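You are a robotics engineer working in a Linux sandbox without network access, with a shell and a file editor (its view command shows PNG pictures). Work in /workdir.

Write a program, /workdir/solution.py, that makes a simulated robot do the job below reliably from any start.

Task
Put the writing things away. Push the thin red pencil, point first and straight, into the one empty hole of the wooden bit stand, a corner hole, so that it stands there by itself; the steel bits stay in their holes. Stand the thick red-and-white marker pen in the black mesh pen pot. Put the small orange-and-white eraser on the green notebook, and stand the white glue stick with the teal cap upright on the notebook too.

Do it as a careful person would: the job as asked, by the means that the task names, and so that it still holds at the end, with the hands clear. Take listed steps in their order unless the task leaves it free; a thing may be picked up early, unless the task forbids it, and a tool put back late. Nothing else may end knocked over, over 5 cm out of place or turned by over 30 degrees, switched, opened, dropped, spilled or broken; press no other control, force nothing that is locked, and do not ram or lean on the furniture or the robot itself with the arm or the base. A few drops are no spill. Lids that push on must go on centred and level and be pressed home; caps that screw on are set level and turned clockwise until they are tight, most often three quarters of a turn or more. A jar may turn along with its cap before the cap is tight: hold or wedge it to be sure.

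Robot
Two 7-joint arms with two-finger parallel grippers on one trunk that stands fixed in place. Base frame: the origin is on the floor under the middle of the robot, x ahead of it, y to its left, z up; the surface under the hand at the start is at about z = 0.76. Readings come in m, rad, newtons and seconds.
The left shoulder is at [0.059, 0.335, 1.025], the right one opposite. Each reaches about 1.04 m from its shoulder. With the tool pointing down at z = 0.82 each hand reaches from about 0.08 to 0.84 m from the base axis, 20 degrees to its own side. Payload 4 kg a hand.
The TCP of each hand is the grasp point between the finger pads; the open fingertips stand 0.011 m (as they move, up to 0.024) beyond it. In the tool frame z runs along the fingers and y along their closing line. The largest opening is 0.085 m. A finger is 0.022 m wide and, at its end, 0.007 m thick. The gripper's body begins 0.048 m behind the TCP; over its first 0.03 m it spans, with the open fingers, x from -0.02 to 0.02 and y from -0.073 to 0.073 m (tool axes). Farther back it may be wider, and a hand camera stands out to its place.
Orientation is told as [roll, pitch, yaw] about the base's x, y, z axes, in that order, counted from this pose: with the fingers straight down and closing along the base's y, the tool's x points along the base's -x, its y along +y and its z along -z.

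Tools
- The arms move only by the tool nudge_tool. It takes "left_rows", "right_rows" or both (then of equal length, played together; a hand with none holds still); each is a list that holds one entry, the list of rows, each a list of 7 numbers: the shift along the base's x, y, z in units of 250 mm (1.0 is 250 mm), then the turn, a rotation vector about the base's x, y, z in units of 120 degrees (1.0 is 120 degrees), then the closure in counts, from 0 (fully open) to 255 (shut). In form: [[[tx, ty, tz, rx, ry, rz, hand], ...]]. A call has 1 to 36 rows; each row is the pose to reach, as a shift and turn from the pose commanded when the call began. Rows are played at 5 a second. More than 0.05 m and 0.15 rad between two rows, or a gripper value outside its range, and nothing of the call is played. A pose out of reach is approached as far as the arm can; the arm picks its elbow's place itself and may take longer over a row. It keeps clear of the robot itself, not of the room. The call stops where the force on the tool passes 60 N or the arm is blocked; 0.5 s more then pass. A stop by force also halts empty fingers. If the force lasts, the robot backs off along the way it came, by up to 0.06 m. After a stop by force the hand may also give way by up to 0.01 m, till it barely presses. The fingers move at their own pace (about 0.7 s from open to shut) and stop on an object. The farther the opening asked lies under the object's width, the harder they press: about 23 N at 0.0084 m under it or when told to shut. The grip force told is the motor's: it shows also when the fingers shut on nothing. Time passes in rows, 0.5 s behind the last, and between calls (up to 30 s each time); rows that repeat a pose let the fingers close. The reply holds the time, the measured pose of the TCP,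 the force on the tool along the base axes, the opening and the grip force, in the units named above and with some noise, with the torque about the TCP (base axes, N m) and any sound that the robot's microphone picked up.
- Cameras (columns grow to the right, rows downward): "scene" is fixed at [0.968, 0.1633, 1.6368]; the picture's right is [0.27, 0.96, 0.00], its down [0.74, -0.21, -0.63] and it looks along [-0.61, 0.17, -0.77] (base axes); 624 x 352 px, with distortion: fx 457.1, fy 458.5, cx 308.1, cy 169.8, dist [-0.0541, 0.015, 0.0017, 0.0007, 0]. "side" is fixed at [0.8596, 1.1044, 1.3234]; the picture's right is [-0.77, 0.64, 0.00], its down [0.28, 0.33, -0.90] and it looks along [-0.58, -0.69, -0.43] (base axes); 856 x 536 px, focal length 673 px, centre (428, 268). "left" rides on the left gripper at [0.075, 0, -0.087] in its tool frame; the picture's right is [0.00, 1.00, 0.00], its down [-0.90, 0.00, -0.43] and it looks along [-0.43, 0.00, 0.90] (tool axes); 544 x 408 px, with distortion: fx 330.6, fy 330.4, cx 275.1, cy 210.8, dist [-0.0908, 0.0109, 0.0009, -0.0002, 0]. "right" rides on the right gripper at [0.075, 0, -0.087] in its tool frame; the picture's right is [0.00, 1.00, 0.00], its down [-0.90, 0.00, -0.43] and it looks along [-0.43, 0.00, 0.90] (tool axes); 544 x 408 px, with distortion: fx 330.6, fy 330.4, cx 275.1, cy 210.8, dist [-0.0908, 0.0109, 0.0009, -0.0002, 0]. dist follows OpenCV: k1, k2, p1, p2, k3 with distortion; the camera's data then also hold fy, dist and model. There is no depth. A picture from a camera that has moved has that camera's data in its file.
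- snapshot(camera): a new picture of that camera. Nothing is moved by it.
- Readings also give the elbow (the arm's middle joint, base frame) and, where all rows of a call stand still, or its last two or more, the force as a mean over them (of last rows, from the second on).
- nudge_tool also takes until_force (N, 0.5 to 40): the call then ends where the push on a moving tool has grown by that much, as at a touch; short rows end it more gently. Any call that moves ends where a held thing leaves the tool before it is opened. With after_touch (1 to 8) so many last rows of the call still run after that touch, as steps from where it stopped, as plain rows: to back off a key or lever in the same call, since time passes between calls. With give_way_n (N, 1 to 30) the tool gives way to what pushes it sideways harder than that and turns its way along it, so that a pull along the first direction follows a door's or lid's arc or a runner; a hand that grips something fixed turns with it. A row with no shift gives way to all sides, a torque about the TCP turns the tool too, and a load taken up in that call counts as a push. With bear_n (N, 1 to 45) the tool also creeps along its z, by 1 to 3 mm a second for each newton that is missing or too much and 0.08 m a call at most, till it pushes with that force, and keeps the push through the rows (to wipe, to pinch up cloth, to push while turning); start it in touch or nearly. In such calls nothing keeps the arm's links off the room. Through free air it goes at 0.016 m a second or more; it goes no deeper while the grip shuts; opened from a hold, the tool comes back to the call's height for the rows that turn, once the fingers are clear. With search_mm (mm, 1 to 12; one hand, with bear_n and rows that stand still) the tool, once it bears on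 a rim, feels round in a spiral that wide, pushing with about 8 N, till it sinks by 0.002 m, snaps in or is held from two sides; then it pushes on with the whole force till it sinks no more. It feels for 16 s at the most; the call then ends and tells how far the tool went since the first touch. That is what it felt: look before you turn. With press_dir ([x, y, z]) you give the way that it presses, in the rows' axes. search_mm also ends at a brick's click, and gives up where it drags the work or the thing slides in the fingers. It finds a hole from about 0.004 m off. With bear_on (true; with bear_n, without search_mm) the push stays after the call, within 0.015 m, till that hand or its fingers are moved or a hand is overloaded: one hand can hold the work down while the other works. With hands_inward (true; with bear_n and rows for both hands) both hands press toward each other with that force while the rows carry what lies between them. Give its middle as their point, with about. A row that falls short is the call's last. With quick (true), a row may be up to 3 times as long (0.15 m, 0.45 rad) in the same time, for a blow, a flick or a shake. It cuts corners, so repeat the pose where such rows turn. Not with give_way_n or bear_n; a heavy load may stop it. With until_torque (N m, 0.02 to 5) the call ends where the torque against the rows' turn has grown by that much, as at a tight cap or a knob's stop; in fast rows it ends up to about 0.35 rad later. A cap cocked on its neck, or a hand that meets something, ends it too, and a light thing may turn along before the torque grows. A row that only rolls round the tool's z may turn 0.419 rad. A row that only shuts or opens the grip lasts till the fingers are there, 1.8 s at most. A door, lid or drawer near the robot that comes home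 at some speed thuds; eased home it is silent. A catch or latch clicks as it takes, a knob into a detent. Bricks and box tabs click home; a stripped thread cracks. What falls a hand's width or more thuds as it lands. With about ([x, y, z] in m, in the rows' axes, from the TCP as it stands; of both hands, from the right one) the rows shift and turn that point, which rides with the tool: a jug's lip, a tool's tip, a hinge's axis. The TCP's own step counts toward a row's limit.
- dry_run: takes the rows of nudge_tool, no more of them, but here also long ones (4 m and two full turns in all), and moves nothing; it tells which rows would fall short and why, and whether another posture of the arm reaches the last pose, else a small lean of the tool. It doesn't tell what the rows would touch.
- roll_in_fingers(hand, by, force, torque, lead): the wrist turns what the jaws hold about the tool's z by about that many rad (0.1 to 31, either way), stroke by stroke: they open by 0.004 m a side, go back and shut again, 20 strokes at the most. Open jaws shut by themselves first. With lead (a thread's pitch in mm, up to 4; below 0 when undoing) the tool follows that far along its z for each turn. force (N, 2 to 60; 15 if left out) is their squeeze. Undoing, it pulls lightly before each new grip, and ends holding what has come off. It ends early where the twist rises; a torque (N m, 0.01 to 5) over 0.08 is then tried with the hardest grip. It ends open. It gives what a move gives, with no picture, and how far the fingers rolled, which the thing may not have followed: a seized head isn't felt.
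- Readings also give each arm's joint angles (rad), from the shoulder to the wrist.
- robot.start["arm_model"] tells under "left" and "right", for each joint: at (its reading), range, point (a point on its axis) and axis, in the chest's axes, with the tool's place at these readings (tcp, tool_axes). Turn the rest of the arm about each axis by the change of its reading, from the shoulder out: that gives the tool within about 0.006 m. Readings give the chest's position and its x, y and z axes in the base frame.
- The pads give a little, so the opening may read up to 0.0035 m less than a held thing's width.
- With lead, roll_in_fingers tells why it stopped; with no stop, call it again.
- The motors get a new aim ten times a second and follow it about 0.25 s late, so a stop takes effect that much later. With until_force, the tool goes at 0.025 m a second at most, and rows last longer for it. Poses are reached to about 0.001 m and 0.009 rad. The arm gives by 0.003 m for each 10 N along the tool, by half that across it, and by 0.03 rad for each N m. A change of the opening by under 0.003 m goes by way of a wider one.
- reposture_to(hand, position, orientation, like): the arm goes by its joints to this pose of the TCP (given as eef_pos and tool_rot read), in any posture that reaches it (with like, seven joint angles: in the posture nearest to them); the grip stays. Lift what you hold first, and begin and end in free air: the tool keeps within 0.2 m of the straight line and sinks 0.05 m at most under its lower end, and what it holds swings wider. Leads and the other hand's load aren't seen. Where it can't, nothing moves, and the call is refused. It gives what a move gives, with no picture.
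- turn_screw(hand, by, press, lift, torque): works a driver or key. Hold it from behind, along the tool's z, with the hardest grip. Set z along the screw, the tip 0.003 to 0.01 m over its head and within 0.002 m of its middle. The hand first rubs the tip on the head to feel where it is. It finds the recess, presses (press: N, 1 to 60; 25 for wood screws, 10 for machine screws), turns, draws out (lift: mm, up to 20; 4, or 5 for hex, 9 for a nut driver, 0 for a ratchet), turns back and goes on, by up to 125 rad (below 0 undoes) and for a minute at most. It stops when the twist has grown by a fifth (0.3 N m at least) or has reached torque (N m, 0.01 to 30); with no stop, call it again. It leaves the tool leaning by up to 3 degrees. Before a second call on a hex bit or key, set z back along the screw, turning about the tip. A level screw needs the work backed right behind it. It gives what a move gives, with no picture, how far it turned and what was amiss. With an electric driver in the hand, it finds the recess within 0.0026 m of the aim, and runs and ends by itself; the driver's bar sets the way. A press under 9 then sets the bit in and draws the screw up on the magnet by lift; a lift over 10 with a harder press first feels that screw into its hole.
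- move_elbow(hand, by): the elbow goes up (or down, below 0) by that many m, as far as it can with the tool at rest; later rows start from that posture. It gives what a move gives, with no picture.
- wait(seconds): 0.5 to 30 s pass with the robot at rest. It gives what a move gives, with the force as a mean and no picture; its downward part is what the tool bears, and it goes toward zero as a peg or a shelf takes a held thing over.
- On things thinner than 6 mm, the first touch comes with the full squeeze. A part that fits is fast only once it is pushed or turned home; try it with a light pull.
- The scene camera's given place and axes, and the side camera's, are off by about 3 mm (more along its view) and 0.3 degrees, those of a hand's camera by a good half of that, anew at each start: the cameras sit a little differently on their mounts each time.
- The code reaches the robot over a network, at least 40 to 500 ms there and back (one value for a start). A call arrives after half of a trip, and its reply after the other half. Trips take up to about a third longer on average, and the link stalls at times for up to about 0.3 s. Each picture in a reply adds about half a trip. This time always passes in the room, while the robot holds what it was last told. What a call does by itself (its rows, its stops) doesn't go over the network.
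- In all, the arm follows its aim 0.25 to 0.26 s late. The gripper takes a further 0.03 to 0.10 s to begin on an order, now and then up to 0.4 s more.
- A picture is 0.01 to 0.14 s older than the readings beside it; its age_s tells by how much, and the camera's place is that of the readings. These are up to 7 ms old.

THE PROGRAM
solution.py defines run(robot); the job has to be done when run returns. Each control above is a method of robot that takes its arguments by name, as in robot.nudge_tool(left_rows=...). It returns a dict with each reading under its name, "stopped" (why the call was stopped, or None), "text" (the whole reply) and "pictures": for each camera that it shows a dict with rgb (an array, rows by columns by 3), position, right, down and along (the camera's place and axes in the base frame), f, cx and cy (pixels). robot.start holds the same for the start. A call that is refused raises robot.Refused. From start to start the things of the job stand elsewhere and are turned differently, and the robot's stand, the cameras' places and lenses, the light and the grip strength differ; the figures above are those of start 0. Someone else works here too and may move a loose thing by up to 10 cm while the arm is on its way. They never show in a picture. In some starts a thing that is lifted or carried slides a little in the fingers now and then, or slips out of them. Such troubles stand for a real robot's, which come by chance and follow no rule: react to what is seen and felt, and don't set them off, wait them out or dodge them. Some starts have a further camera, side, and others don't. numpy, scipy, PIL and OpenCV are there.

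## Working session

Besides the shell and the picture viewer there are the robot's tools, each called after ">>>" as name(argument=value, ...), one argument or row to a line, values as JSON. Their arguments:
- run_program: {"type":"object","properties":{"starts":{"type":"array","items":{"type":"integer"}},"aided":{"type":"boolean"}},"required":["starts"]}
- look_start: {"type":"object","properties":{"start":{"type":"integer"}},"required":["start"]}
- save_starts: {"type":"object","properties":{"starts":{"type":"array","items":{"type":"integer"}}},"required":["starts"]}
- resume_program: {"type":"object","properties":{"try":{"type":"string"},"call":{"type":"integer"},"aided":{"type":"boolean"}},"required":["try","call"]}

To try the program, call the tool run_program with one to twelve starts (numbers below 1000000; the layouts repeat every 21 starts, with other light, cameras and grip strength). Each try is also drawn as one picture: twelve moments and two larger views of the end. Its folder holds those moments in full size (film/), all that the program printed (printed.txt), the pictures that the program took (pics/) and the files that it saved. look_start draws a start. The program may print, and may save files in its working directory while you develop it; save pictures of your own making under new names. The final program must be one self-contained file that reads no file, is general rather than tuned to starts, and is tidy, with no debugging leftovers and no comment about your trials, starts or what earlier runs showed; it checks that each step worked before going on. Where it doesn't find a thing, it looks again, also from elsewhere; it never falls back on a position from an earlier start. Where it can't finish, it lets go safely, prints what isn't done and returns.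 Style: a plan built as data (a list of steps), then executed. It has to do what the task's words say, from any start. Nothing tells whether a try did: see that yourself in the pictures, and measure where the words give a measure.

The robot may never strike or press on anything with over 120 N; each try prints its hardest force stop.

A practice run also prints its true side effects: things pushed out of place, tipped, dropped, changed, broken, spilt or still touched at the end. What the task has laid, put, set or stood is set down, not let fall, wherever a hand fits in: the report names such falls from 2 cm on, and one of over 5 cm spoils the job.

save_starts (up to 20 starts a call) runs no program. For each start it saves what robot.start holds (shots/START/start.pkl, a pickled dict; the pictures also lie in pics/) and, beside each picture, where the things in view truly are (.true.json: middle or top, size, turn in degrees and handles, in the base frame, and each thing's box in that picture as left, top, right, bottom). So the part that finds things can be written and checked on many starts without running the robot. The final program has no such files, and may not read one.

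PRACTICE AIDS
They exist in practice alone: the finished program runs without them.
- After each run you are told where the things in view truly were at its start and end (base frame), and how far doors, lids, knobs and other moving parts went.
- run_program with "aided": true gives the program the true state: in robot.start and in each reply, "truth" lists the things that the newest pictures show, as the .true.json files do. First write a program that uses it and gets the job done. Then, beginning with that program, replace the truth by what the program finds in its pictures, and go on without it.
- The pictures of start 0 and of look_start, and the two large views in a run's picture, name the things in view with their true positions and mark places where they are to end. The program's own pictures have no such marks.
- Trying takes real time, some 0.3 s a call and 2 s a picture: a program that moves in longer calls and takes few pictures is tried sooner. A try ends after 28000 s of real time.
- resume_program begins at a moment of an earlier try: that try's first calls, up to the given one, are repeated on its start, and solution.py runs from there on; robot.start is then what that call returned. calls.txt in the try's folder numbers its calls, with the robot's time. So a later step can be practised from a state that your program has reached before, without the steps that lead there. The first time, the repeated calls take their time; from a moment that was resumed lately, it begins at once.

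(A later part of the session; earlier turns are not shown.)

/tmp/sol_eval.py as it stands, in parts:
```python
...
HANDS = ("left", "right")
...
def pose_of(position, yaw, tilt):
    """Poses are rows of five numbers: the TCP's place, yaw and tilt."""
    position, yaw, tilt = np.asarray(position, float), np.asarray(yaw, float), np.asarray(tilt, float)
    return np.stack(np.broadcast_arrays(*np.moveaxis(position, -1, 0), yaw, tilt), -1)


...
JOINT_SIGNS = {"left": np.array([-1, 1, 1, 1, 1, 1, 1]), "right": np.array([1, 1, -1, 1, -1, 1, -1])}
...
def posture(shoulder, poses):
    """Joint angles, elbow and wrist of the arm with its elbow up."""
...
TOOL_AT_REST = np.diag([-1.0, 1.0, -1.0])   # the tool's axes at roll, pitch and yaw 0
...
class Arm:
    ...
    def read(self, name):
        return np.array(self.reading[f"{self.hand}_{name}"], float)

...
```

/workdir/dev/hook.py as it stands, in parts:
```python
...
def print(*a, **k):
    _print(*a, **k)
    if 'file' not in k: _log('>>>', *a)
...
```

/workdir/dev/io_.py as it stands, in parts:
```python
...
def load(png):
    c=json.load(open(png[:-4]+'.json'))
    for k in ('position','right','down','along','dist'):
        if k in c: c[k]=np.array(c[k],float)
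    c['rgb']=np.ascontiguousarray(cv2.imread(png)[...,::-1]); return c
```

```bash
cd /workdir && cat src/70_put.py; cat dev/hook.py dev/build.sh dev/lg.sh dev/ed.py
```

```text
# ---------------------------------------------------------------- putting away

HOLE_CONTRAST = 0.35
# The pencil's lean toward the hand and to the side, before and after it is propped on the hole's rim.
FIRST_LEAN, LAST_LEAN = np.radians([-1.3, 0.4]), np.radians([0.35, 1.65])
SKID = np.radians(3.1)      # with more lean than this its point slides away


def find_empty_hole(desk):
    """Looks closely at the stand's four corner holes, from further sides while in doubt."""
    votes = np.zeros(len(CORNER_HOLES))
    for _ in range(4):
        stand = desk.locate("stand")
        desk.look_at(stand.centre, 0.24, tilts=(0.2, 0.45))
        view = desk.look_again("stand")
        desk.failed.append((desk.arm.hand, desk.arm.pose))
        if view:
            desk.believe(fit_holes(view, desk.things["stand"]))
            corners = desk.things["stand"].point(CORNER_HOLES)
            if view.shows(corners) > 0.99:
                votes += emptiness(view, corners)
            if np.diff(np.sort(votes))[-1] > 0.1:
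                desk.hole = CORNER_HOLES[np.argmax(votes)]
                desk.failed.clear()
                return
    raise Setback("no corner hole looks empty")


def outward(desk):
    """The level direction from the empty hole to its corner of the stand."""
    return desk.things["stand"].frame @ unit(np.sign(desk.hole) * [1, 1, 0])


def hole_spots(desk, step):
    return np.array([[*desk.things["stand"].point(desk.hole - HOLE_DEPTH * UP), 0.0]])


def pot_spots(desk, step):
    return np.array([[*desk.things["pot"].centre[:2], TABLE + POT_FLOOR, 0.0]])


def notebook_spots(desk, step):
    """Places well inside the cover. The first thing goes off the middle, to leave room for the second."""
    notebook = desk.things["notebook"]
    local = grid((-0.05, -0.025, 0.0, 0.025, 0.05), (-0.03, 0.0, 0.03), (notebook.height / 2,))
    points = notebook.point(local)
    others = [thing for thing in desk.things.values()
              if thing.name not in ("notebook", step.thing) and notebook.inset(thing.centre) > 0]
    free = np.abs(local[:, 0]) > 0.04
    if others:
        free = np.array([min(apart(point, other.centre) for other in others) > 0.065 for point in points])
    return np.column_stack([points, 30 * np.linalg.norm(local[:, :2], axis=1) + 30 * ~free])


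def see_target(desk, step):
    return desk.look_again(step.target, others=False)


def see_hole(desk, step):
    """Places the stand anew by its empty hole, or forgets it if that isn't about where it should be."""
    view, stand = desk.arm.view(), desk.things["stand"]
    hole, contrast = centre_hole(view, stand.point(desk.hole))
    if contrast < HOLE_CONTRAST or emptiness(view, hole[None])[0] < 0.3:
        desk.forget("stand")
        return None
    desk.believe(replace(stand, centre=stand.centre + hole - stand.point(desk.hole)))
    return view


def bring(desk, step, see):
    """Carries the load to just over its target, following that if it is moved.
    Gives the pose in which to put it and the last picture."""
    arm, view = desk.arm, None
    for _ in range(6):
        prepare(desk, step)
        poses, costs = puts_for(desk, step, arm.hand, arm.load)
        if costs.min() > RULED_OUT:
            raise Setback(f"the {arm.hand} hand can't get at the {step.target}")
        hovers = moved(poses, *step.hover)
        choice = np.argmin(costs + desk.effort(arm.hand, hovers))
        if view and arm.is_at(hovers[choice], 0.02, 0.15):
            return poses[choice], view
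        desk.go(arm, hovers, costs, then=lambda choice: [moved(poses[choice], up=step.hover[0]), poses[choice]])
        view = see(desk, step)
    raise Setback(f"the {step.target} doesn't stay where it was seen")


def let_go(desk):
    """Opens the fingers and draws them back; the thing is taken to be where they left it."""
    arm = desk.arm
    load, arm.load = arm.load, None
    desk.believe(Thing(load.name, arm.in_room(load.centre), arm.axes @ load.axis))
    arm.set_fingers(min(load.width + RELEASE, MAX_OPENING))
    arm.follow(moved(arm.pose, back=0.05), moved(arm.pose, back=0.08, up=0.03))


def put_back(desk):
    """Sets the load down again where and as it lay."""
    arm, first = desk.arm, desk.taken_with
    name = arm.load.name
    pose = pose_of(first.pose[:3], first.pose[3], first.pose[4] + arm.load.tilt - first.load.tilt)
    desk.go(arm, moved(pose, up=0.04))
    arm.lower(moved(pose, up=-0.015), step=0.003)
    let_go(desk)
    desk.sure.discard(name)


def pull_out(desk):
    """Draws the pencil out of the hole and lays it down again, to take it afresh."""
    arm = desk.arm
    arm.follow(pose_of(arm.position - 0.015 * arm.axes @ arm.load.down, *arm.pose[3:]), moved(arm.pose, up=0.045))
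    put_back(desk)


def set_down(desk, step):
    """Lowers the load onto its target until it touches, and lets go there."""
    pose, _ = bring(desk, step, see_target)
    arm = desk.arm
    desk.go(arm, moved(pose, up=step.hover[0]))
    if not arm.lower(moved(pose, up=-0.025), step=0.004):
        raise Setback(f"the {step.thing} met nothing where the {step.target} should be")
    if arm.position[2] > pose[2] + 0.035:
        desk.forget(step.target)
        raise Setback(f"the {step.thing} met something on its way down")
    let_go(desk)


def pencil_lean(desk):
    """Looks at the held pencil and gives its lean as a level vector."""
    arm = desk.arm
    desk.watch.update(arm.view())
    return -(arm.axes @ arm.load.down) * [1, 1, 0]


def prop_up(desk):
    """The hole is too wide to hold the pencil upright, unless its point lies against the wall and
    it leans a little onto the rim there. So the point is drawn to the wall, toward the hand and
    to one side, and set on the floor; only then is the pencil tipped that way."""
    arm, stand = desk.arm, desk.things["stand"]
    floor, lean = arm.position[2], pencil_lean(desk)
    near = level(stand.yaw + np.round((arm.pose[3] - stand.yaw) / (np.pi / 2)) * np.pi / 2)
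    side = np.cross(UP, near)
    ways = np.array([near, np.copysign(1.0, lean @ side) * side])
    arm.edge(0.003 * UP, np.cross(UP, FIRST_LEAN @ ways - lean), about=arm.in_room(arm.load.foot))
    drags = np.array([[0.003, 0.0, 0.0], [0.004, 0.003, 0.25], [0.005, 0.004, 1.0]])
    arm.shift(*drags @ np.vstack([ways, (floor - 0.001 - arm.position[2]) * UP]))
    for _ in range(3):
        lacking = np.maximum(LAST_LEAN - ways @ pencil_lean(desk), 0.0)
        if lacking.max() < np.radians(0.35):
            break
        arm.shift(0.11 * lacking @ ways - 0.0002 * UP)


def release_pencil(desk):
    """Opens the fingers just clear of the propped pencil. If it follows a pad, they take it again."""
    arm = desk.arm
    desk.pencil_floor = arm.in_room(arm.load.foot)
    arm.set_fingers(arm.load.width + 0.008)
    if abs(pencil_lean(desk) @ arm.axes[:, 1]) > SKID:
        arm.set_fingers(SHUT)
        pull_out(desk)
        raise Setback("the pencil didn't stand by itself")
    let_go(desk)


def probe(desk, aim, yaw, depth):
    """Lowers the pencil over a point until it meets something. Gives where its point then
    seems to be, and the picture."""
    arm = desk.arm
    pose = pose_with(arm.load.foot, aim, yaw, arm.load.tilt)
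    height = max(arm.position[2] - pose[2], 0.005)
    arm.follow(moved(arm.pose, up=pose[2] + height - arm.position[2]), moved(pose, up=height))
    touched = arm.lower(moved(pose, up=-depth), step=0.002 if height < 0.01 else 0.003)
    view = arm.view()
    desk.watch.update(view)
    tip = arm.in_room(arm.load.foot)
    if not touched or tip[2] > aim[2] + 0.009:
        desk.forget("stand")
        raise Setback("the pencil doesn't meet the stand where it should")
    return tip, view


def push_in(desk, step):
    """Rests the pencil's point on the wood beside the hole, where one picture shows exactly how
    far apart the two are, then pushes it home and sets it plumb."""
    pose, view = bring(desk, step, see_hole)
    desk.watch.update(view)
    stand, sideways = desk.things["stand"], axes_of(pose)[:, 1]
    hole = stand.point(desk.hole)
    tip, view = probe(desk, hole + np.copysign(0.0105, sideways @ outward(desk)) * sideways, pose[3], 0.012)
    seen, contrast = centre_hole(view, hole)
    aim = tip + seen - view.on_plane(view.project(tip), hole[2])[0]
    for offset in np.vstack([[0, 0, 0], circle(0.002, 5)]) if contrast > HOLE_CONTRAST else ():
        tip, _ = probe(desk, aim + offset, pose[3], HOLE_DEPTH + 0.005)
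        if tip[2] < aim[2] - 0.7 * HOLE_DEPTH:
            prop_up(desk)
            return release_pencil(desk)
    desk.forget("stand")
    raise Setback("the pencil doesn't find the hole")


def pencil_stands(desk, view):
    fit = find_in_hole(view, desk.pencil_floor)
    return fit if fit.score > 0.66 and fit.slope < 0.12 else None


def marker_stands(desk, view):
    pot = desk.things["pot"]
    fit = find_in_pot(view, pot)
    return replace(fit, centre=np.append(pot.centre[:2], fit.centre[2]), axis=UP) if fit.score > 0.5 else None


def on_notebook(name, upright):
    def check(desk, view):
        fit = desk.sight(view, name, desk.things[name].centre)
        good = fit and fit.score > 0.7 and fit.upright == upright and desk.things["notebook"].inset(fit.centre) > 0.02
        return fit if good else None
    return check


# ======== DEV HOOK ========
import time as _time, traceback as _tb, pickle as _pk
_LIMIT = 420
class _Abort(Exception): pass
_LOG = open("log.txt", "w")
_T = {}
_N = {'pencil':'pencil','marker pen':'marker','glue stick':'glue','eraser':'eraser','notebook':'notebook','bit stand':'stand','pen pot':'pot'}
def _log(*a):
    print(*a, file=_LOG); _LOG.flush()
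def _f(v, k=3): return '[' + ' '.join(f'{x:.{k}f}' for x in np.ravel(v)) + ']'
class _Proxy:
    def __init__(s, r):
        s._r = r; s.start = r.start; s.Refused = r.Refused; s.n = 0; s.t = 0; s.last = {}; s.desk = None; s.truth(r.start, True)
    def truth(s, reply, quiet=False):
        for t in reply.get('truth', []):
            if 'hole' in t['name']: _T['hole'] = t
            n = _N.get(t['name'])
            if n:
                o = _T.get(n); _T[n] = t
                if o and (np.linalg.norm(np.array(o['centre']) - t['centre']) > 0.0025):
                    _log(f"      TRUTH {n} {_f(o['centre'])} -> {_f(t['centre'])} yaw {o['yaw']}->{t['yaw']} tilt {t.get('tilt')} z {t.get('foot_top_z')}")
    def __getattr__(s, name):
        def call(**kw):
            s.n += 1
            try: r = getattr(s._r, name)(**kw)
            except s.Refused as e:
                _log(f'#{s.n} {name} REFUSED {e}'); s.n -= 1; raise
            if name == 'snapshot':
                _log(f"#{s.n} snap {kw['camera']}"); s.truth(r)
                p = dict(r['pictures'][kw['camera']]); p['rgb'] = cv2.imencode('.png', np.asarray(p['rgb'], np.uint8))[1]
                _pk.dump(dict(picture=p, camera=kw['camera'], truth=dict(_T), reading=s.last.get(kw['camera']), load=s.desk and s.desk.arm and s.desk.arm.load and vars(s.desk.arm.load)), open(f'v{s.n:03d}.pkl', 'wb'))
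            elif name == 'dry_run':
                if 'fall short' in r['text']: _log(f"#{s.n} dry {r['text'][:330]!r}")
            else:
                h = kw.get('hand') or ('left' if 'left_rows' in kw else 'right'); rows = kw.get(h + '_rows', [[]])[0]
                s.last[h] = {k: v for k, v in r.items() if k.startswith(h)}
                if r['time_s'] > _LIMIT: raise _Abort()
                R = Rotation.from_euler('xyz', r[h + '_tool_rot']).as_matrix() @ TOOL_AT_REST
                _log(f"#{s.n} t{r['time_s']} {name[:5]} {h[0]} n{len(rows)}{' uf' if 'until_force' in kw else ''} p{_f(r[h+'_eef_pos'],4)} y{np.degrees(np.arctan2(R[0,1],-R[1,1])):.0f} t{np.degrees(np.arctan2(R[2,0],-R[2,2])):.0f} w{r[h+'_width']} f{_f(r[h+'_force'],1)} q{_f(r[h+'_joint angles'][2:],1)}"
                     + (f" STOP {r['stopped'][:110]}" if r['stopped'] else '') + ''.join(f' {k}={r[k]}' for k in r if 'sound' in k or 'hear' in k))
            return r
        return call
def _err(t):
    n = t.name
    if n not in _T: return ''
    d = t.centre - _T[n]['centre']; y = np.degrees(t.yaw) - _T[n]['yaw'] + (90 if n == 'notebook' else 0)
    y = (y + 90) % 180 - 90 if n in ('notebook', 'stand') else (y + 180) % 360 - 180
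    return f"err {_f(d*1e3,0)}" + ('' if t.upright else f' {y:.1f}')
_believe = Desk.believe
def _b(s, t):
    _log(f"    see {t.name} {t.score:.2f} {_f(t.centre[:2])}{' up' if t.upright else ''} {_err(t)}"); _believe(s, t)
Desk.believe = _b
def _wrap(name, show):
    f = globals()[name]
    def g(*a, **k):
        t0 = _time.process_time(); r = f(*a, **k); _log(f'    {name} {show(r, *a)} cpu {_time.process_time()-t0:.1f}'); return r
    globals()[name] = g
_wrap('best_grip', lambda r, *a: f'{r[0].hand} {_f(r[0].pose,2)} w{r[0].load.width} cost {r[1]:.1f}')
_wrap('best_route', lambda r, *a: f'to {_f(a[1],2)} cost {r[1]:.1f}')
_wrap('emptiness', lambda r, v, h: f"{_f(r,2)} true {np.argmin([apart(p,_T['hole']['top']) for p in h]) if 'hole' in _T else ''}")
_wrap('centre_hole', lambda r, v, h: f"{r[1]:.2f} shift {_f((r[0]-h)[:2]*1e3,1)} err {_f((r[0]-_T['hole']['top'])[:2]*1e3,1) if 'hole' in _T else ''}")
#, lambda r, v, t, ax: f"{_f(r,4)} shift {_f((r-t)*1e3,1)} true {_T.get('pencil',{}).get('centre')} {_T.get('pencil',{}).get('tilt')} {_T.get('pencil',{}).get('foot_top_z')}")
_wrap('find_in_hole', lambda r, *a: f'{r.score:.2f} lean {_f(-r.axis[:2],3)} {_err(r)}')
_wrap('find_in_pot', lambda r, *a: f'{r.score:.2f} {_f(r.axis,2)} {_err(r)}')
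_look = Desk.look_again
def _la(s, name, *a, **k):
    old = s.things[name].centre; sight = s.sight; got = []
    def spy(view, n, near=None):
        f = sight(view, n, near)
        if n == name: got.append((f, view))
        return f
    s.sight = spy
    try: r = _look(s, name, *a, **k)
    finally: del s.sight
    if not r:
        f, v = got[0]; _log(f'    LOST {name}', f and f'{f.score:.2f} shows {v.shows(outline_of(f)):.2f} {_err(f)}')
    return r
Desk.look_again = _la
_init = Desk.__init__
def _i(s, robot):
    robot.desk = s; s.arm = None; _init(s, robot)
Desk.__init__ = _i
_wrap('paint_ends', lambda r, *a: f'{_f(np.array(r)*1e3,2)}')
_upd = PencilWatch.update
def _u(s, view):
    _upd(s, view); a = s.arm; d = -(a.axes @ a.load.down); t = _T.get('pencil'); h = _T.get('hole')
    _log(f"    WATCH lean {_f(np.degrees(d[:2]),2)} tip {_f(a.in_room(a.load.foot),4)} centre {_f(a.in_room(a.load.centre),4)} true {t and (t['centre'], t['yaw'], t.get('foot_top_z'))} hole {h and h['top']}")
PencilWatch.update = _u
_print = print
def print(*a, **k):
    _print(*a, **k)
    if 'file' not in k: _log('>>>', *a)
_run = run
def run(robot):
    try: _run(_Proxy(robot))
    except _Abort: print('ABORT')
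    except Exception:
        _log(_tb.format_exc()); raise
#!/bin/bash
cd /workdir; cat src/*.py > solution.py
[ "$1" = dev ] && cat dev/hook.py >> solution.py
python3 -c "import ast;ast.parse(open('solution.py').read())" && wc -l solution.py
#!/bin/bash
# lg.sh run from to
sed -e 's/ cpu [0-9.]*//' -e 's/ f\[[^]]*\]//' -e 's/STOP stopped in row \([0-9]*\) ([a-z]* hand): the force on the tool changed.*/TOUCH/' -e 's/centre \[[^]]*\] true/true/' -e 's/ hole \[.*//' -e 's/^ *//' -e 's/\b0\.\([0-9]\)/.\1/g' /workdir/runs/$1/log.txt | grep -v -E "snap|paint_ends|${4:-zzzz}" | sed -n "$2,$3p" | cut -c1-${W:-130}
def sub(p, old, new, n=1):
    p='/workdir/'+p; s=open(p).read(); assert s.count(old)>=1, (p, old); open(p,'w').write(s.replace(old,new) if n==0 else s.replace(old,new,n))
def between(p, a, b, new):
    p='/workdir/'+p; s=open(p).read(); i=s.index(a); j=s.index(b,i) if b else len(s); open(p,'w').write(s[:i]+new+s[j:])
```

```bash
cd /workdir && cat runs/033_start2/printed.txt | head -30; dev/lg.sh 033_start2 1 175 'see (notebook|eraser|glue|marker|pot|stand)'
```

```text
  a move was refused: it found no way there; nothing moved
  the pencil isn't where it belongs
  a move was refused: it found no way there; nothing moved
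  the pencil slipped out of the fingers
  the pencil doesn't stay where it was seen
  the pencil doesn't stay where it was seen
  no grip on the marker serves
  no grip on the marker serves
  no grip on the marker serves
  no grip on the marker serves
  no grip on the marker serves
  no grip on the marker serves
  the pencil doesn't stay where it was seen
  the pencil doesn't stay where it was seen
  the pencil doesn't stay where it was seen
ABORT
see pencil .90 [.541 .094] err [-3 2 -0] .2
see pencil .99 [.545 .093] err [1 1 -0] .4
best_route to [.23 -.78 1.05 1.05 .00] cost 4.8
#2 t7.1 nudge r n20 p[.2290 -.7803 1.0545] y60 t0 w0.0854 q[.6 1.3 -.2 1.5 2.5]
best_route to [.66 .09 .91 -2.09 .20] cost 2.4
#4 t10.7 nudge l n12 p[.6595 .0908 .9128] y-120 t11 w0.0854 q[1.7 .8 1.1 1.7 1.4]
see pencil .99 [.543 .090] err [-1 -2 -0] .6
emptiness [.68 .27 .38 .31] true 0
best_route to [.38 -.05 1.01 -2.62 .20] cost 2.2
#6 dry 'left hand would fall short: row 20, 21, 22, 23, 24, 25, 26, 27, 28, 29, 30, 31, 32, 33, 34, 35, 36 (row 20: joint 1 at its
best_route to [.33 -.06 1.02 -1.83 .00] cost 2.7
#7 dry 'left hand would fall short: row 17, 18, 19, 20, 21, 22, 23, 24, 25, 26, 27, 28, 29, 30, 31, 32, 33, 34, 35, 36 (row 17: jo
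best_route to [.32 -.07 1.02 -1.05 .00] cost 2.9
#8 dry 'left hand would fall short: row 20, 21, 22, 23, 24, 25, 26, 27, 28, 29, 30, 31, 32, 33, 34, 35, 36 (row 20: joint 1 at its
#9 t13.5 nudge l n11 p[.6599 .0923 .9186] y-120 t11 w0.0854 q[1.7 .8 1.1 1.7 1.4]
best_route to [.34 -.08 1.02 -3.40 .00] cost 3.1
#10 dry 'left hand would fall short: row 5, 6, 7, 8, 9, 10, 11, 12, 13, 14, 15, 16, 17, 18, 19, 20, 21, 22, 23, 24, 25, 26, 27, 28
best_route to [.40 .05 .96 -2.09 .70] cost 1.7
#12 t16.9 nudge l n9 p[.4018 .0477 .9589] y-120 t40 w0.0854 q[1.4 1.8 .7 1.2 .9]
best_grip left [.57 .12 .79 -2.35 .79] w0.0076 cost 8.1
best_route to [.61 .16 .90 -2.35 .45] cost 1.6
#15 t20.4 nudge l n9 p[.6057 .1552 .8989] y-134 t26 w0.0337 q[1.5 .9 1.0 1.8 1.6]
see pencil .98 [.544 .090] err [-0 -2 -0] -.4
best_grip left [.57 .12 .79 -2.36 .79] w0.0076 cost 8.2
best_route to [.57 .12 .80 -2.36 .79] cost .7
#18 t23.2 nudge l n6 p[.5752 .1207 .8043] y-136 t45 w0.0337 q[1.5 .9 .9 1.7 1.7]
see pencil .94 [.542 .091] err [-2 -1 -0] .6
best_grip left [.57 .12 .79 -2.35 .79] w0.0076 cost 8.1
#20 t26.4 nudge l n10 uf p[.5732 .1224 .7842] y-134 t45 w0.0339 q[1.5 .9 .9 1.7 1.7] TOUCH
#21 t27.8 nudge l n1 p[.5733 .1226 .7849] y-134 t45 w0.0078 q[1.5 .9 .9 1.7 1.7]
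#23 t29.6 nudge l n4 p[.5740 .1230 .8233] y-134 t45 w0.0078 q[1.5 .9 .9 1.7 1.7]
best_route to [.60 .05 .94 -2.39 -.79] cost 2.9
#24 dry 'left hand would fall short: row 18, 19, 20, 21, 22, 23, 24, 25, 26, 27, 28, 29, 30, 31, 32, 33, 34, 35, 36 (row 18: joint
best_route to [.62 .15 .94 2.32 -.79] cost 7.8
#26 t35.3 nudge l n20 p[.6222 .1442 .9632] y5 t-1 w0.0078 q[2.1 1.0 .8 1.5 -.8]
#27 t40.0 nudge l n20 p[.6234 .1466 .9377] y133 t-45 w0.0078 q[2.2 1.9 -.0 .1 -2.3]
TRUTH pencil [.544 .093 .764] -> [.638 .131 .895] yaw -134.0->31.0 tilt 90 z [.809, .981]
centre_hole .93 shift [-1.5 5.7] err [-3.1 2.8]
emptiness [.50] true 0
WATCH lean [.35 -.33] tip [.6369 .1317 .8052] true ([.638, .131, .895], 31.0, [.809, .981])
#29 t41.9 nudge l n4 p[.6528 .1122 .9374] y134 t-46 w0.0078 q[2.3 1.8 -.1 .1 -2.3]
#30 t45.5 nudge l n14 uf p[.6510 .1120 .9069] y133 t-45 w0.0078 q[2.3 1.9 -.1 .1 -2.3] TOUCH
TRUTH pencil [.638 .131 .895] -> [.665 .096 .865] yaw 31.0->-134.0 tilt 90 z [.779, .951]
WATCH lean [.63 .02] tip [.6637 .0961 .7749] true ([.665, .096, .865], -134.0, [.779, .951])
centre_hole .95 shift [.0 -.3] err [-3.1 2.5]
#32 t47.4 nudge l n4 p[.6468 .1011 .9117] y133 t-45 w0.0078 q[2.3 1.9 -.1 .1 -2.3]
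#33 t50.1 nudge l n11 uf p[.6471 .1026 .8975] y133 t-46 w0.0078 q[2.3 1.9 -.1 .0 -2.3] TOUCH
TRUTH pencil [.665 .096 .865] -> [.662 .087 .856] yaw -134.0->-101.0 tilt 91 z [.77, .942]
WATCH lean [.57 .72] tip [.6600 .0851 .7656] true ([.662, .087, .856], -101.0, [.77, .942])
WATCH lean [.49 .69] tip [.6601 .0851 .7656] true ([.662, .087, .856], -102.0, [.77, .942])
#36 t52.5 nudge l n5 p[.6472 .1005 .9017] y133 t-45 w0.0078 q[2.4 1.9 -.1 .1 -2.3]
#37 t55.2 nudge l n10 p[.6486 .1057 .8980] y133 t-45 w0.0078 q[2.4 1.9 -.1 .0 -2.3]
WATCH lean [1.29 1.51] tip [.6598 .0866 .7656] true ([.662, .089, .856], -117.0, [.77, .942])
#39 t56.7 nudge l n1 p[.6483 .1054 .8968] y133 t-44 w0.015 q[2.4 1.9 -.1 .1 -2.3]
TRUTH pencil [.662 .089 .856] -> [.664 .091 .856] yaw -117.0->-129.0 tilt 91 z [.77, .942]
WATCH lean [2.64 2.83] tip [.6597 .0865 .7653] true ([.664, .091, .856], -129.0, [.77, .942])
#41 t58.4 nudge l n1 p[.6484 .1052 .8971] y133 t-45 w0.0076 q[2.4 1.9 -.1 .1 -2.3]
#42 t60.1 nudge l n4 p[.6474 .1053 .9414] y133 t-45 w0.0072 q[2.4 1.8 -.1 .2 -2.3]
best_route to [.57 .12 .82 -2.35 .80] cost 7.9
#43 dry 'left hand would fall short: row 12, 13, 14, 15, 16, 17, 18 (row 12: joint 1 at its end (1 is at the shoulder); short by .
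best_route to [.57 .12 .82 -2.35 .80] cost 7.9
#44 dry 'left hand would fall short: row 12, 13, 14, 15, 16, 17, 18 (row 12: joint 1 at its end (1 is at the shoulder); short by .
best_route to [.57 .12 .82 -2.35 .80] cost 7.9
#45 dry 'left hand would fall short: row 12, 13, 14, 15, 16, 17, 18 (row 12: joint 1 at its end (1 is at the shoulder); short by .
#46 t64.3 nudge l n10 p[.5534 .2177 1.1806] y133 t-45 w0.0072 q[2.0 1.7 -.6 1.0 -2.0]
#47 reposture_to REFUSED it found no way there; nothing moved
>>>   a move was refused: it found no way there; nothing moved
best_route to [.63 .16 .94 2.32 -.77] cost 1.7
#48 t67.5 nudge l n9 p[.6255 .1584 .9386] y133 t-44 w0.0072 q[2.3 1.9 -.3 .2 -2.1]
TRUTH pencil [.664 .091 .856] -> [.640 .142 .897] yaw -129.0->-107.0 tilt 90 z [.811, .983]
centre_hole .95 shift [.3 .0] err [-2.8 2.8]
emptiness [.47] true 0
WATCH lean [.60 .59] tip [.6379 .1411 .8071] true ([.64, .142, .897], -107.0, [.811, .983])
#50 t69.4 nudge l n4 p[.6539 .1126 .9402] y133 t-44 w0.0072 q[2.4 1.8 -.3 .2 -2.1]
#51 t72.9 nudge l n15 uf p[.6527 .1103 .9063] y133 t-45 w0.0072 q[2.4 1.8 -.3 .1 -2.1] TOUCH
TRUTH pencil [.640 .142 .897] -> [.667 .095 .865] yaw -107.0->-71.0 tilt 91 z [.779, .951]
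WATCH lean [.36 .27] tip [.6661 .0942 .7745] true ([.667, .095, .865], -71.0, [.779, .951])
centre_hole .94 shift [-.3 .0] err [-3.1 2.8]
#53 t74.8 nudge l n4 p[.6482 .1031 .9110] y133 t-44 w0.0072 q[2.4 1.8 -.3 .1 -2.1]
#54 t76.8 nudge l n11 uf p[.6487 .1024 .9060] y133 t-45 w0.0072 q[2.4 1.9 -.3 .1 -2.1] TOUCH
TRUTH pencil [.667 .095 .865] -> [.663 .086 .865] yaw -71.0->-62.0 tilt 91 z [.779, .951]
WATCH lean [-.02 .70] tip [.6627 .0850 .7745] true ([.663, .086, .865], -62.0, [.779, .951])
#56 t78.7 nudge l n4 p[.6443 .1020 .9120] y133 t-45 w0.0072 q[2.4 1.9 -.3 .1 -2.1]
#57 t81.7 nudge l n11 uf p[.6469 .1015 .8972] y133 t-44 w0.0072 q[2.4 1.9 -.3 .1 -2.1] TOUCH
TRUTH pencil [.663 .086 .865] -> [.661 .086 .856] yaw -62.0->-175.0 tilt 90 z [.77, .942]
WATCH lean [.74 -.13] tip [.6592 .0861 .7656] true ([.661, .086, .856], -175.0, [.77, .942])
WATCH lean [.74 -.15] tip [.6592 .0861 .7656] true ([.661, .086, .856], -175.0, [.77, .942])
#60 t84.1 nudge l n5 p[.6483 .0993 .9007] y133 t-44 w0.0072 q[2.4 1.8 -.3 .1 -2.1]
#61 t86.8 nudge l n10 p[.6483 .1058 .8971] y133 t-44 w0.0066 q[2.4 1.8 -.3 .1 -2.1]
TRUTH pencil [.661 .086 .856] -> [.662 .090 .856] yaw -175.0->-102.0 tilt 92 z [.77, .942]
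WATCH lean [.89 1.83] tip [.6604 .0864 .7656] true ([.662, .09, .856], -102.0, [.77, .942])
#63 t88.3 nudge l n1 p[.6486 .1064 .8955] y133 t-44 w0.016 q[2.4 1.8 -.3 .1 -2.1]
TRUTH pencil [.662 .090 .856] -> [.647 .107 .852] yaw -102.0->-55.0 tilt 109 z [.769, .935]
WATCH lean [-.85 5.25] tip [.6655 .0800 .7572] true ([.647, .107, .852], -55.0, [.769, .935])
see pencil 1.00 [.664 .088] up err [17 -19 -9]
#65 t89.7 nudge l n1 p[.6486 .1064 .8959] y133 t-44 w0.0281 q[2.4 1.8 -.3 .1 -2.1]
#66 t91.7 nudge l n6 p[.6110 .1467 .9836] y133 t-43 w0.0281 q[2.3 1.9 -.4 .3 -2.1]
find_in_hole .76 lean [-.182 .274] err [0 -1 -5]
best_route to [.55 .20 1.02 2.36 -.75] cost .6
#69 t94.1 nudge l n5 p[.5529 .1974 1.0249] y135 t-43 w0.0281 q[2.1 2.0 -.5 .4 -2.0]
find_in_hole .80 lean [-.189 .280] err [2 -2 -5]
>>>   the pencil isn't where it belongs
find_in_hole .82 lean [-.182 .280] err [2 -1 -5]
see pencil .82 [.648 .107] up err [2 -1 -5]
best_grip left [.63 .13 .88 -4.14 -.95] w0.0076 cost .7
best_route to [.56 .24 .97 2.15 -.95] cost .6
#73 t97.1 nudge l n5 p[.5652 .2375 .9697] y123 t-54 w0.034 q[1.9 2.0 -.4 .3 -1.6]
find_in_hole .85 lean [-.179 .264] err [3 -4 -5]
see pencil .85 [.649 .104] up err [3 -4 -5]
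best_grip left [.63 .13 .89 -4.11 -.94] w0.0076 cost .6
best_route to [.60 .18 .93 2.17 -.94] cost .5
#76 t99.7 nudge l n5 p[.5995 .1749 .9244] y124 t-54 w0.034 q[2.0 2.0 -.4 .1 -1.6]
find_in_hole .80 lean [.234 -.353] err [32 -48 -9]
see pencil .80 [.678 .060] up err [32 -48 -9]
best_grip left [.68 .06 .89 2.16 -.52] w0.0076 cost 1.0
best_route to [.64 .12 1.02 2.16 -.52] cost .9
#79 t102.5 nudge l n6 p[.6354 .1240 1.0188] y124 t-30 w0.034 q[2.5 1.4 -.0 .8 -2.4]
find_in_hole .52 lean [-.169 .260] err [2 -6 -5]
LOST pencil .52 shows 1.00 err [2 -6 -5]
find_in_hole .52 lean [-.206 .333] err [-2 0 -7]
find_in_hole .70 lean [-.167 .247] err [-6 -3 -4]
find_in_hole .94 lean [-.201 .259] err [-6 -6 -5]
see pencil .94 [.640 .102] up err [-6 -6 -5]
best_grip left [.62 .13 .88 -4.05 -.94] w0.0076 cost .6
best_route to [.55 .22 .97 2.23 -.94] cost .9
#85 t106.7 nudge l n6 p[.5456 .2239 .9734] y128 t-54 w0.034 q[1.8 2.2 -.3 .2 -1.8]
find_in_hole .88 lean [-.189 .277] err [2 -3 -5]
see pencil .88 [.648 .105] up err [2 -3 -5]
best_grip left [.63 .13 .88 -4.11 -.95] w0.0076 cost .7
best_route to [.60 .18 .93 2.17 -.95] cost .6
#88 t109.4 nudge l n5 p[.6000 .1784 .9255] y124 t-55 w0.034 q[2.0 2.0 -.2 .1 -1.7]
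find_in_hole .83 lean [-.179 .264] err [3 -4 -5]
see pencil .83 [.649 .104] up err [3 -4 -5]
best_grip left [.63 .13 .89 -4.11 -.94] w0.0076 cost .6
#90 t111.6 nudge l n5 p[.6313 .1289 .8853] y124 t-54 w0.034 q[2.1 1.9 -.2 .0 -1.7]
#91 t112.9 nudge l n1 p[.6312 .1291 .8854] y124 t-54 w0.0072 q[2.1 1.9 -.2 .0 -1.7]
#92 t114.4 nudge l n4 p[.6315 .1281 .9310] y124 t-54 w0.0072 q[2.1 1.9 -.3 .1 -1.8]
best_route to [.57 .12 .82 -2.35 .96] cost 9.2
#93 dry 'left hand would fall short: row 10, 11, 12, 13, 14, 15, 16, 17, 18 (row 10: joint 1 at its end (1 is at the shoulder); sh
best_route to [.57 .12 .82 -2.35 .96] cost 9.2
#94 dry 'left hand would fall short: row 10, 11, 12, 13, 14, 15, 16, 17, 18 (row 10: joint 1 at its end (1 is at the shoulder); sh
best_route to [.57 .12 .82 -2.35 .96] cost 9.2
#95 dry 'left hand would fall short: row 10, 11, 12, 13, 14, 15, 16, 17, 18 (row 10: joint 1 at its end (1 is at the shoulder); sh
#96 t118.6 nudge l n10 p[.5448 .2288 1.1800] y124 t-54 w0.0072 q[1.7 1.7 -.5 .9 -1.9]
#97 reposture_to REFUSED it found no way there; nothing moved
>>>   a move was refused: it found no way there; nothing moved
best_route to [.63 .15 .94 2.32 -.61] cost 1.7
#98 t121.8 nudge l n9 p[.6249 .1522 .9381] y134 t-35 w0.0072 q[2.5 1.8 -.1 .4 -2.4]
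TRUTH pencil [.646 .108 .852] -> [.635 .142 .898] yaw -55.0->-31.0 tilt 91 z [.812, .984]
centre_hole .96 shift [.0 -.3] err [-2.8 2.5]
emptiness [.57] true 0
WATCH lean [2.50 -3.31] tip [.6323 .1442 .8110] true ([.635, .142, .898], -31.0, [.812, .984])
#100 t123.7 nudge l n4 p[.6531 .1084 .9397] y133 t-39 w0.0072 q[2.5 1.7 -.1 .3 -2.4]
#101 t127.4 nudge l n17 uf p[.6535 .1113 .9041] y133 t-39 w0.0072 q[2.5 1.8 -.1 .2 -2.3] TOUCH
TRUTH pencil [.635 .142 .898] -> [.665 .099 .865] yaw -31.0->-48.0 tilt 95 z [.779, .951]
WATCH lean [-.08 -.08] tip [.6663 .0958 .7779] true ([.665, .099, .865], -48.0, [.779, .951])
centre_hole .95 shift [.0 -.3] err [-2.8 2.2]
#103 t129.2 nudge l n4 p[.6436 .1023 .9095] y133 t-39 w0.0072 q[2.5 1.8 -.1 .2 -2.4]
#104 t131.1 nudge l n11 uf p[.6462 .1028 .9036] y133 t-39 w0.0072 q[2.5 1.8 -.1 .2 -2.4] TOUCH
TRUTH pencil [.665 .099 .865] -> [.658 .090 .864] yaw -48.0->-42.0 tilt 95 z [.778, .951]
WATCH lean [-.52 -.32] tip [.6603 .0881 .7776] true ([.658, .09, .864], -42.0, [.778, .951])
#106 t132.9 nudge l n4 p[.6438 .1026 .9092] y133 t-39 w0.0072 q[2.5 1.8 -.1 .2 -2.4]
#107 t135.7 nudge l n11 uf p[.6433 .1030 .8949] y133 t-40 w0.0072 q[2.5 1.8 -.1 .2 -2.3] TOUCH
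TRUTH pencil [.658 .090 .864] -> [.655 .091 .856] yaw -42.0->-44.0 tilt 95 z [.77, .942]
WATCH lean [-2.50 2.32] tip [.6617 .0829 .7635] true ([.655, .091, .856], -44.0, [.77, .942])
WATCH lean [-2.49 2.32] tip [.6618 .0830 .7637] true ([.655, .091, .856], -44.0, [.77, .942])
#110 t138.2 nudge l n5 p[.6509 .0935 .9001] y133 t-35 w0.0072 q[2.6 1.7 -.1 .3 -2.4]
#111 t140.9 nudge l n10 p[.6443 .0951 .8963] y133 t-35 w0.0068 q[2.6 1.7 -.1 .3 -2.4]
TRUTH pencil [.655 .091 .856] -> [.654 .085 .856] yaw -44.0->23.0 tilt 90 z [.77, .942]
TRUTH stand [.637 .043 .769] -> [.633 .042 .769] yaw -135.0->-133.0 tilt 0 z [.76, .779]
WATCH lean [.21 -1.80] tip [.6562 .0843 .7631] true ([.654, .085, .856], 23.0, [.77, .942])
#113 t142.8 nudge l n4 p[.6427 .0959 .8961] y134 t-35 w0.0068 q[2.6 1.7 -.1 .3 -2.4]
WATCH lean [-.29 -1.73] tip [.6558 .0848 .7642] true ([.653, .086, .856], 4.0, [.77, .942])
#115 t144.6 nudge l n4 p[.6403 .0980 .8962] y133 t-35 w0.0068 q[2.6 1.7 -.1 .3 -2.4]
WATCH lean [-.38 -1.81] tip [.6535 .0870 .7669] true ([.651, .087, .856], -19.0, [.77, .942])
```

```bash
cd /workdir && cat > /tmp/q.py <<'E'
import pickle,glob,sys,numpy as np
sys.path.insert(0,'/workdir/dev')
exec(''.join(open(f).read() for f in sorted(glob.glob('/workdir/src/*.py'))))
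s=pickle.load(open('shots/2/start.pkl','rb'))
print({k:s[k] for k in s if 'joint' in k or 'elbow' in k or 'eef' in k})
for h in HANDS: print(h, s['arm_model'][h]['range'] if 'range' in s['arm_model'][h] else s['arm_model'][h].keys())
for f in sorted(glob.glob('runs/033_start2/v*.pkl'))[:16]:
    d=pickle.load(open(f,'rb')); r=d['reading']
    if not r: continue
    h=d['camera']
    if h not in HANDS: continue
    R=Rotation.from_euler('xyz',r[h+'_tool_rot']).as_matrix()@TOOL_AT_REST
    pose=pose_of(r[h+'_eef_pos'],np.arctan2(R[0,1],-R[1,1]),np.arctan2(R[2,0],-R[2,2]))
    a,e,w=posture(np.array([0.059,0.335,1.025]),pose)
    print(f[-8:-4],np.round(r[h+'_joint angles'],2),np.round(r[h+'_elbow'],2),'| model',np.round(a*JOINT_SIGNS[h],2),np.round(e,2))
E
python3 /tmp/q.py; grep -n "dry" runs/033_start2/log.txt | head -3
```

```text
{'left_eef_pos': [0.3901, 0.244, 1.1141], 'left_joint angles': [2.313, -0.67, 1.211, 1.599, 0.635, 1.768, 2.094], 'left_elbow': [0.2407, 0.5125, 1.3557], 'right_eef_pos': [0.4536, -0.0742, 1.0493], 'right_joint angles': [0.356, 0.414, -0.337, 1.349, 0.136, 1.4, 2.452], 'right_elbow': [0.2177, -0.2783, 1.4098]}
left [[-3.05433, 3.05433], [-2.19911, 2.19911], [-3.05433, 3.05433], [0.03491, 2.53073], [-3.05433, 3.05433], [-2.04204, 2.04204], [-3.05433, 3.05433]]
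right [[-3.05433, 3.05433], [-2.19911, 2.19911], [-3.05433, 3.05433], [0.03491, 2.53073], [-3.05433, 3.05433], [-2.04204, 2.04204], [-3.05433, 3.05433]]
v005 [ 3.06 -1.25  1.68  0.79  1.08  1.68  1.36] [0.46 0.35 1.16] | model [ 0.3   0.98  0.    0.74 -0.19  1.48  1.83] [0.39 0.23 1.26]
v013 [ 2.63 -1.29  1.37  1.75  0.74  1.23  0.86] [0.42 0.52 1.14] | model [ 0.25  0.52  0.    1.72 -0.72  1.22  2.2 ] [0.26 0.28 1.39]
v016 [ 2.84 -1.36  1.53  0.93  0.96  1.77  1.61] [0.46 0.44 1.12] | model [ 0.13  0.96  0.    0.89 -0.36  1.57  2.27] [0.4  0.29 1.27]
v019 [ 2.85 -1.62  1.51  0.86  0.87  1.75  1.72] [0.47 0.44 1.01] | model [ 0.09  1.22  0.    0.82 -0.57  1.65  2.4 ] [0.45 0.3  1.17]
v022 [ 2.82 -1.65  1.52  0.9   0.89  1.7   1.72] [0.46 0.45 1.  ] | model [ 0.08  1.24  0.    0.86 -0.58  1.6   2.41] [0.46 0.3  1.16]
v028 [ 2.54 -0.69  2.23  1.93 -0.04  0.14 -2.3 ] [0.29 0.47 1.35] | model [ 0.07  0.51  0.    1.9  -1.4   0.51 -1.19] [0.27 0.32 1.39]
v031 [ 2.7  -0.78  2.33  1.86 -0.05  0.08 -2.3 ] [0.33 0.44 1.33] | model [ 0.14  0.62  0.    1.83 -1.53  0.47 -1.1 ] [0.3  0.3  1.37]
v034 [ 2.72 -0.79  2.33  1.88 -0.07  0.01 -2.29] [0.34 0.44 1.32] | model [ 0.16  0.64  0.    1.86 -1.67  0.46 -0.98] [0.31 0.3  1.36]
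v035 [ 2.72 -0.79  2.33  1.88 -0.07  0.01 -2.29] [0.34 0.44 1.32] | model [ 0.16  0.64  0.    1.86 -1.67  0.46 -0.98] [0.31 0.3  1.36]
v038 [ 2.74 -0.78  2.36  1.86 -0.08  0.05 -2.29] [0.33 0.43 1.33] | model [ 0.16  0.64  0.    1.84 -1.57  0.45 -1.07] [0.31 0.3  1.36]
v040 [ 2.75 -0.77  2.38  1.86 -0.08  0.06 -2.29] [0.34 0.42 1.33] | model [ 0.16  0.64  0.    1.83 -1.54  0.44 -1.1 ] [0.31 0.29 1.36]
v049 [ 2.55 -0.67  2.28  1.91 -0.28  0.19 -2.06] [0.28 0.46 1.36] | model [ 0.04  0.51  0.    1.89 -1.34  0.53 -1.22] [0.27 0.33 1.39]
v052 [ 2.75 -0.75  2.4   1.84 -0.29  0.09 -2.1 ] [0.33 0.42 1.34] | model [ 0.15  0.62  0.    1.81 -1.48  0.45 -1.17] [0.3  0.3  1.37]
v055 [ 2.76 -0.75  2.39  1.86 -0.3   0.06 -2.1 ] [0.33 0.42 1.33] | model [ 0.17  0.62  0.    1.83 -1.53  0.44 -1.12] [0.3  0.29 1.37]
v058 [ 2.78 -0.76  2.41  1.85 -0.3   0.07 -2.09] [0.33 0.42 1.34] | model [ 0.17  0.63  0.    1.83 -1.53  0.43 -1.12] [0.3  0.29 1.36]
v059 [ 2.78 -0.76  2.41  1.85 -0.3   0.07 -2.09] [0.33 0.42 1.34] | model [ 0.17  0.63  0.    1.83 -1.53  0.43 -1.12] [0.3  0.29 1.36]
20:#6 dry 'left hand would fall short: row 20, 21, 22, 23, 24, 25, 26, 27, 28, 29, 30, 31, 32, 33, 34, 35, 36 (row 20: joint 1 at its end (1 is at the shoulder); short by 0.01 m and 0.017 rad; another posture of the arm reaches the last pose)'
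22:#7 dry 'left hand would fall short: row 17, 18, 19, 20, 21, 22, 23, 24, 25, 26, 27, 28, 29, 30, 31, 32, 33, 34, 35, 36 (row 17: joint 1 at its end (1 is at the shoulder); short by 0.005 m and 0.0 rad; another posture of the arm reaches the last pose)'
24:#8 dry 'left hand would fall short: row 20, 21, 22, 23, 24, 25, 26, 27, 28, 29, 30, 31, 32, 33, 34, 35, 36 (row 20: joint 1 at its end (1 is at the shoulder); short by 0.012 m and 0.035 rad; another posture of the arm reaches the last pose)'
```

```bash
cd /workdir && cat > /tmp/q2.py <<'E'
import pickle,glob,sys,numpy as np
exec(''.join(open(f).read() for f in sorted(glob.glob('/workdir/src/*.py'))))
for n in list(range(0,24))+[42,44,900060,900061]:
    s=pickle.load(open(f'shots/{n}/start.pkl','rb'))
    print(n, *[f"{h[0]} {np.round(s[h+'_eef_pos'],2)} {np.round(s[h+'_joint angles'],1)}" for h in HANDS])
E
python3 /tmp/q2.py
```

```text
0 l [0.37 0.51 1.13] [-0.1  0.1  0.4  1.5 -0.   1.6 -2.6] r [0.38 0.02 1.1 ] [ 0.9  0.4  0.1  1.2 -0.   1.5  2.3]
1 l [0.37 0.4  1.16] [-0.1  0.   0.1  1.5  0.   1.7 -2.9] r [0.45 0.07 1.09] [ 0.8  0.6  0.   0.8 -0.   1.7  2.4]
2 l [0.39 0.24 1.11] [ 2.3 -0.7  1.2  1.6  0.6  1.8  2.1] r [ 0.45 -0.07  1.05] [ 0.4  0.4 -0.3  1.3  0.1  1.4  2.5]
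3 l [0.44 0.14 1.09] [ 0.1  0.3 -0.5  1.4  0.1  1.5  2.6] r [ 0.39 -0.24  1.18] [ 2.2 -0.4  1.4  1.4  0.4  1.8  2.5]
4 l [0.42 0.18 1.14] [-0.   0.2 -0.6  1.3  0.1  1.6  2.6] r [ 0.44 -0.12  1.1 ] [ 0.1  0.4 -0.6  1.3  0.2  1.5  2.5]
5 l [0.34 0.47 1.14] [-0.4 -0.   0.   1.6  0.   1.6 -2.7] r [0.45 0.08 1.1 ] [ 0.8  0.7  0.1  0.7 -0.   1.7  2.4]
6 l [0.38 0.5  1.14] [-0.1  0.1  0.4  1.4 -0.   1.6 -2.6] r [0.37 0.05 1.05] [ 0.9  0.4  0.   1.3 -0.   1.4  2.3]
7 l [0.38 0.26 1.16] [-0.9  0.3 -1.5  1.4  0.3  1.7  2.6] r [ 0.37 -0.07  1.15] [ 0.7  0.2 -0.1  1.3  0.   1.6  2.4]
8 l [0.42 0.18 1.11] [ 0.1  0.2 -0.4  1.4  0.1  1.5  2.7] r [ 0.37 -0.09  1.18] [ 0.6  0.2 -0.   1.2  0.   1.7  2.5]
9 l [0.44 0.32 1.08] [-0.9  0.7 -1.7  1.5  0.7  1.6  2.4] r [ 0.44 -0.14  1.09] [ 0.1  0.3 -0.6  1.4  0.2  1.5  2.5]
10 l [0.36 0.1  1.14] [ 0.6  0.2 -0.   1.4  0.   1.6  2.5] r [ 0.43 -0.17  1.08] [-0.1  0.3 -0.7  1.5  0.2  1.4  2.6]
11 l [0.38 0.54 1.09] [-0.1  0.2  0.6  1.5 -0.1  1.4 -2.4] r [0.37 0.04 1.05] [ 0.9  0.4  0.   1.3 -0.   1.4  2.3]
12 l [0.42 0.5  1.07] [-0.   0.2  0.6  1.5 -0.1  1.4 -2.6] r [0.37 0.05 1.16] [ 1.1  0.5  0.5  0.9 -0.2  1.8  2.4]
13 l [0.41 0.2  1.08] [-0.3  0.2 -0.8  1.6  0.2  1.4  2.6] r [ 0.44 -0.14  1.13] [ 0.1  0.3 -0.6  1.3  0.2  1.6  2.5]
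14 l [0.41 0.21 1.16] [-0.1  0.2 -0.5  1.3  0.1  1.7  2.7] r [ 0.37 -0.09  1.15] [ 0.7  0.2 -0.   1.3  0.   1.6  2.5]
15 l [0.43 0.15 1.12] [-0.1  0.3 -0.7  1.3  0.2  1.6  2.5] r [ 0.42 -0.19  1.08] [-0.4  0.4 -1.2  1.5  0.3  1.5  2.4]
16 l [0.42 0.18 1.14] [-0.   0.2 -0.5  1.3  0.1  1.6  2.6] r [ 0.44 -0.13  1.07] [ 0.   0.4 -0.7  1.4  0.2  1.4  2.4]
17 l [0.42 0.46 1.09] [ 0.6  0.3  1.2  1.5 -0.3  1.5 -2.5] r [0.37 0.03 1.05] [ 0.8  0.4  0.   1.3 -0.   1.4  2.3]
18 l [0.36 0.1  1.17] [ 0.7  0.2  0.   1.3 -0.   1.7  2.5] r [ 0.4  -0.22  1.15] [-0.6  0.3 -1.2  1.4  0.3  1.7  2.6]
19 l [0.43 0.17 1.08] [-0.2  0.3 -0.8  1.5  0.2  1.4  2.5] r [ 0.44 -0.13  1.12] [ 0.1  0.3 -0.5  1.3  0.2  1.6  2.5]
20 l [0.43 0.17 1.13] [-0.1  0.3 -0.7  1.3  0.2  1.6  2.5] r [ 0.42 -0.2   1.13] [-0.2  0.2 -0.7  1.4  0.1  1.6  2.6]
21 l [0.42 0.46 1.12] [ 0.6  0.3  1.3  1.4 -0.3  1.6 -2.4] r [0.38 0.02 1.05] [ 0.8  0.4  0.   1.3 -0.   1.4  2.3]
22 l [0.31 0.45 1.09] [-1.9 -0.2 -1.1  1.8 -0.2  1.5 -2.4] r [0.37 0.06 1.16] [ 0.9  0.5  0.   0.9 -0.   1.8  2.2]
23 l [0.46 0.36 1.12] [ 0.8  0.4  1.3  1.4 -0.4  1.6 -2.7] r [ 0.37 -0.04  1.15] [0.7 0.3 0.  1.2 0.  1.7 2.4]
42 l [0.32 0.5  1.17] [-0.4 -0.   0.1  1.5  0.   1.7 -2.6] r [0.38 0.03 1.05] [ 0.9  0.4  0.   1.3 -0.   1.4  2.3]
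44 l [0.46 0.28 1.1 ] [-0.1  0.2 -0.3  1.4  0.1  1.5  3. ] r [ 0.37 -0.04  1.08] [ 0.6  0.3 -0.1  1.4  0.   1.4  2.4]
900060 l [0.35 0.41 1.17] [-0.3 -0.  -0.   1.5  0.   1.7 -2.9] r [0.37 0.05 1.07] [ 0.9  0.4  0.   1.2 -0.   1.5  2.3]
900061 l [0.42 0.47 1.11] [ 0.1  0.2  0.5  1.5 -0.1  1.5 -2.7] r [0.38 0.02 1.08] [ 0.9  0.4  0.1  1.3 -0.   1.5  2.3]
```

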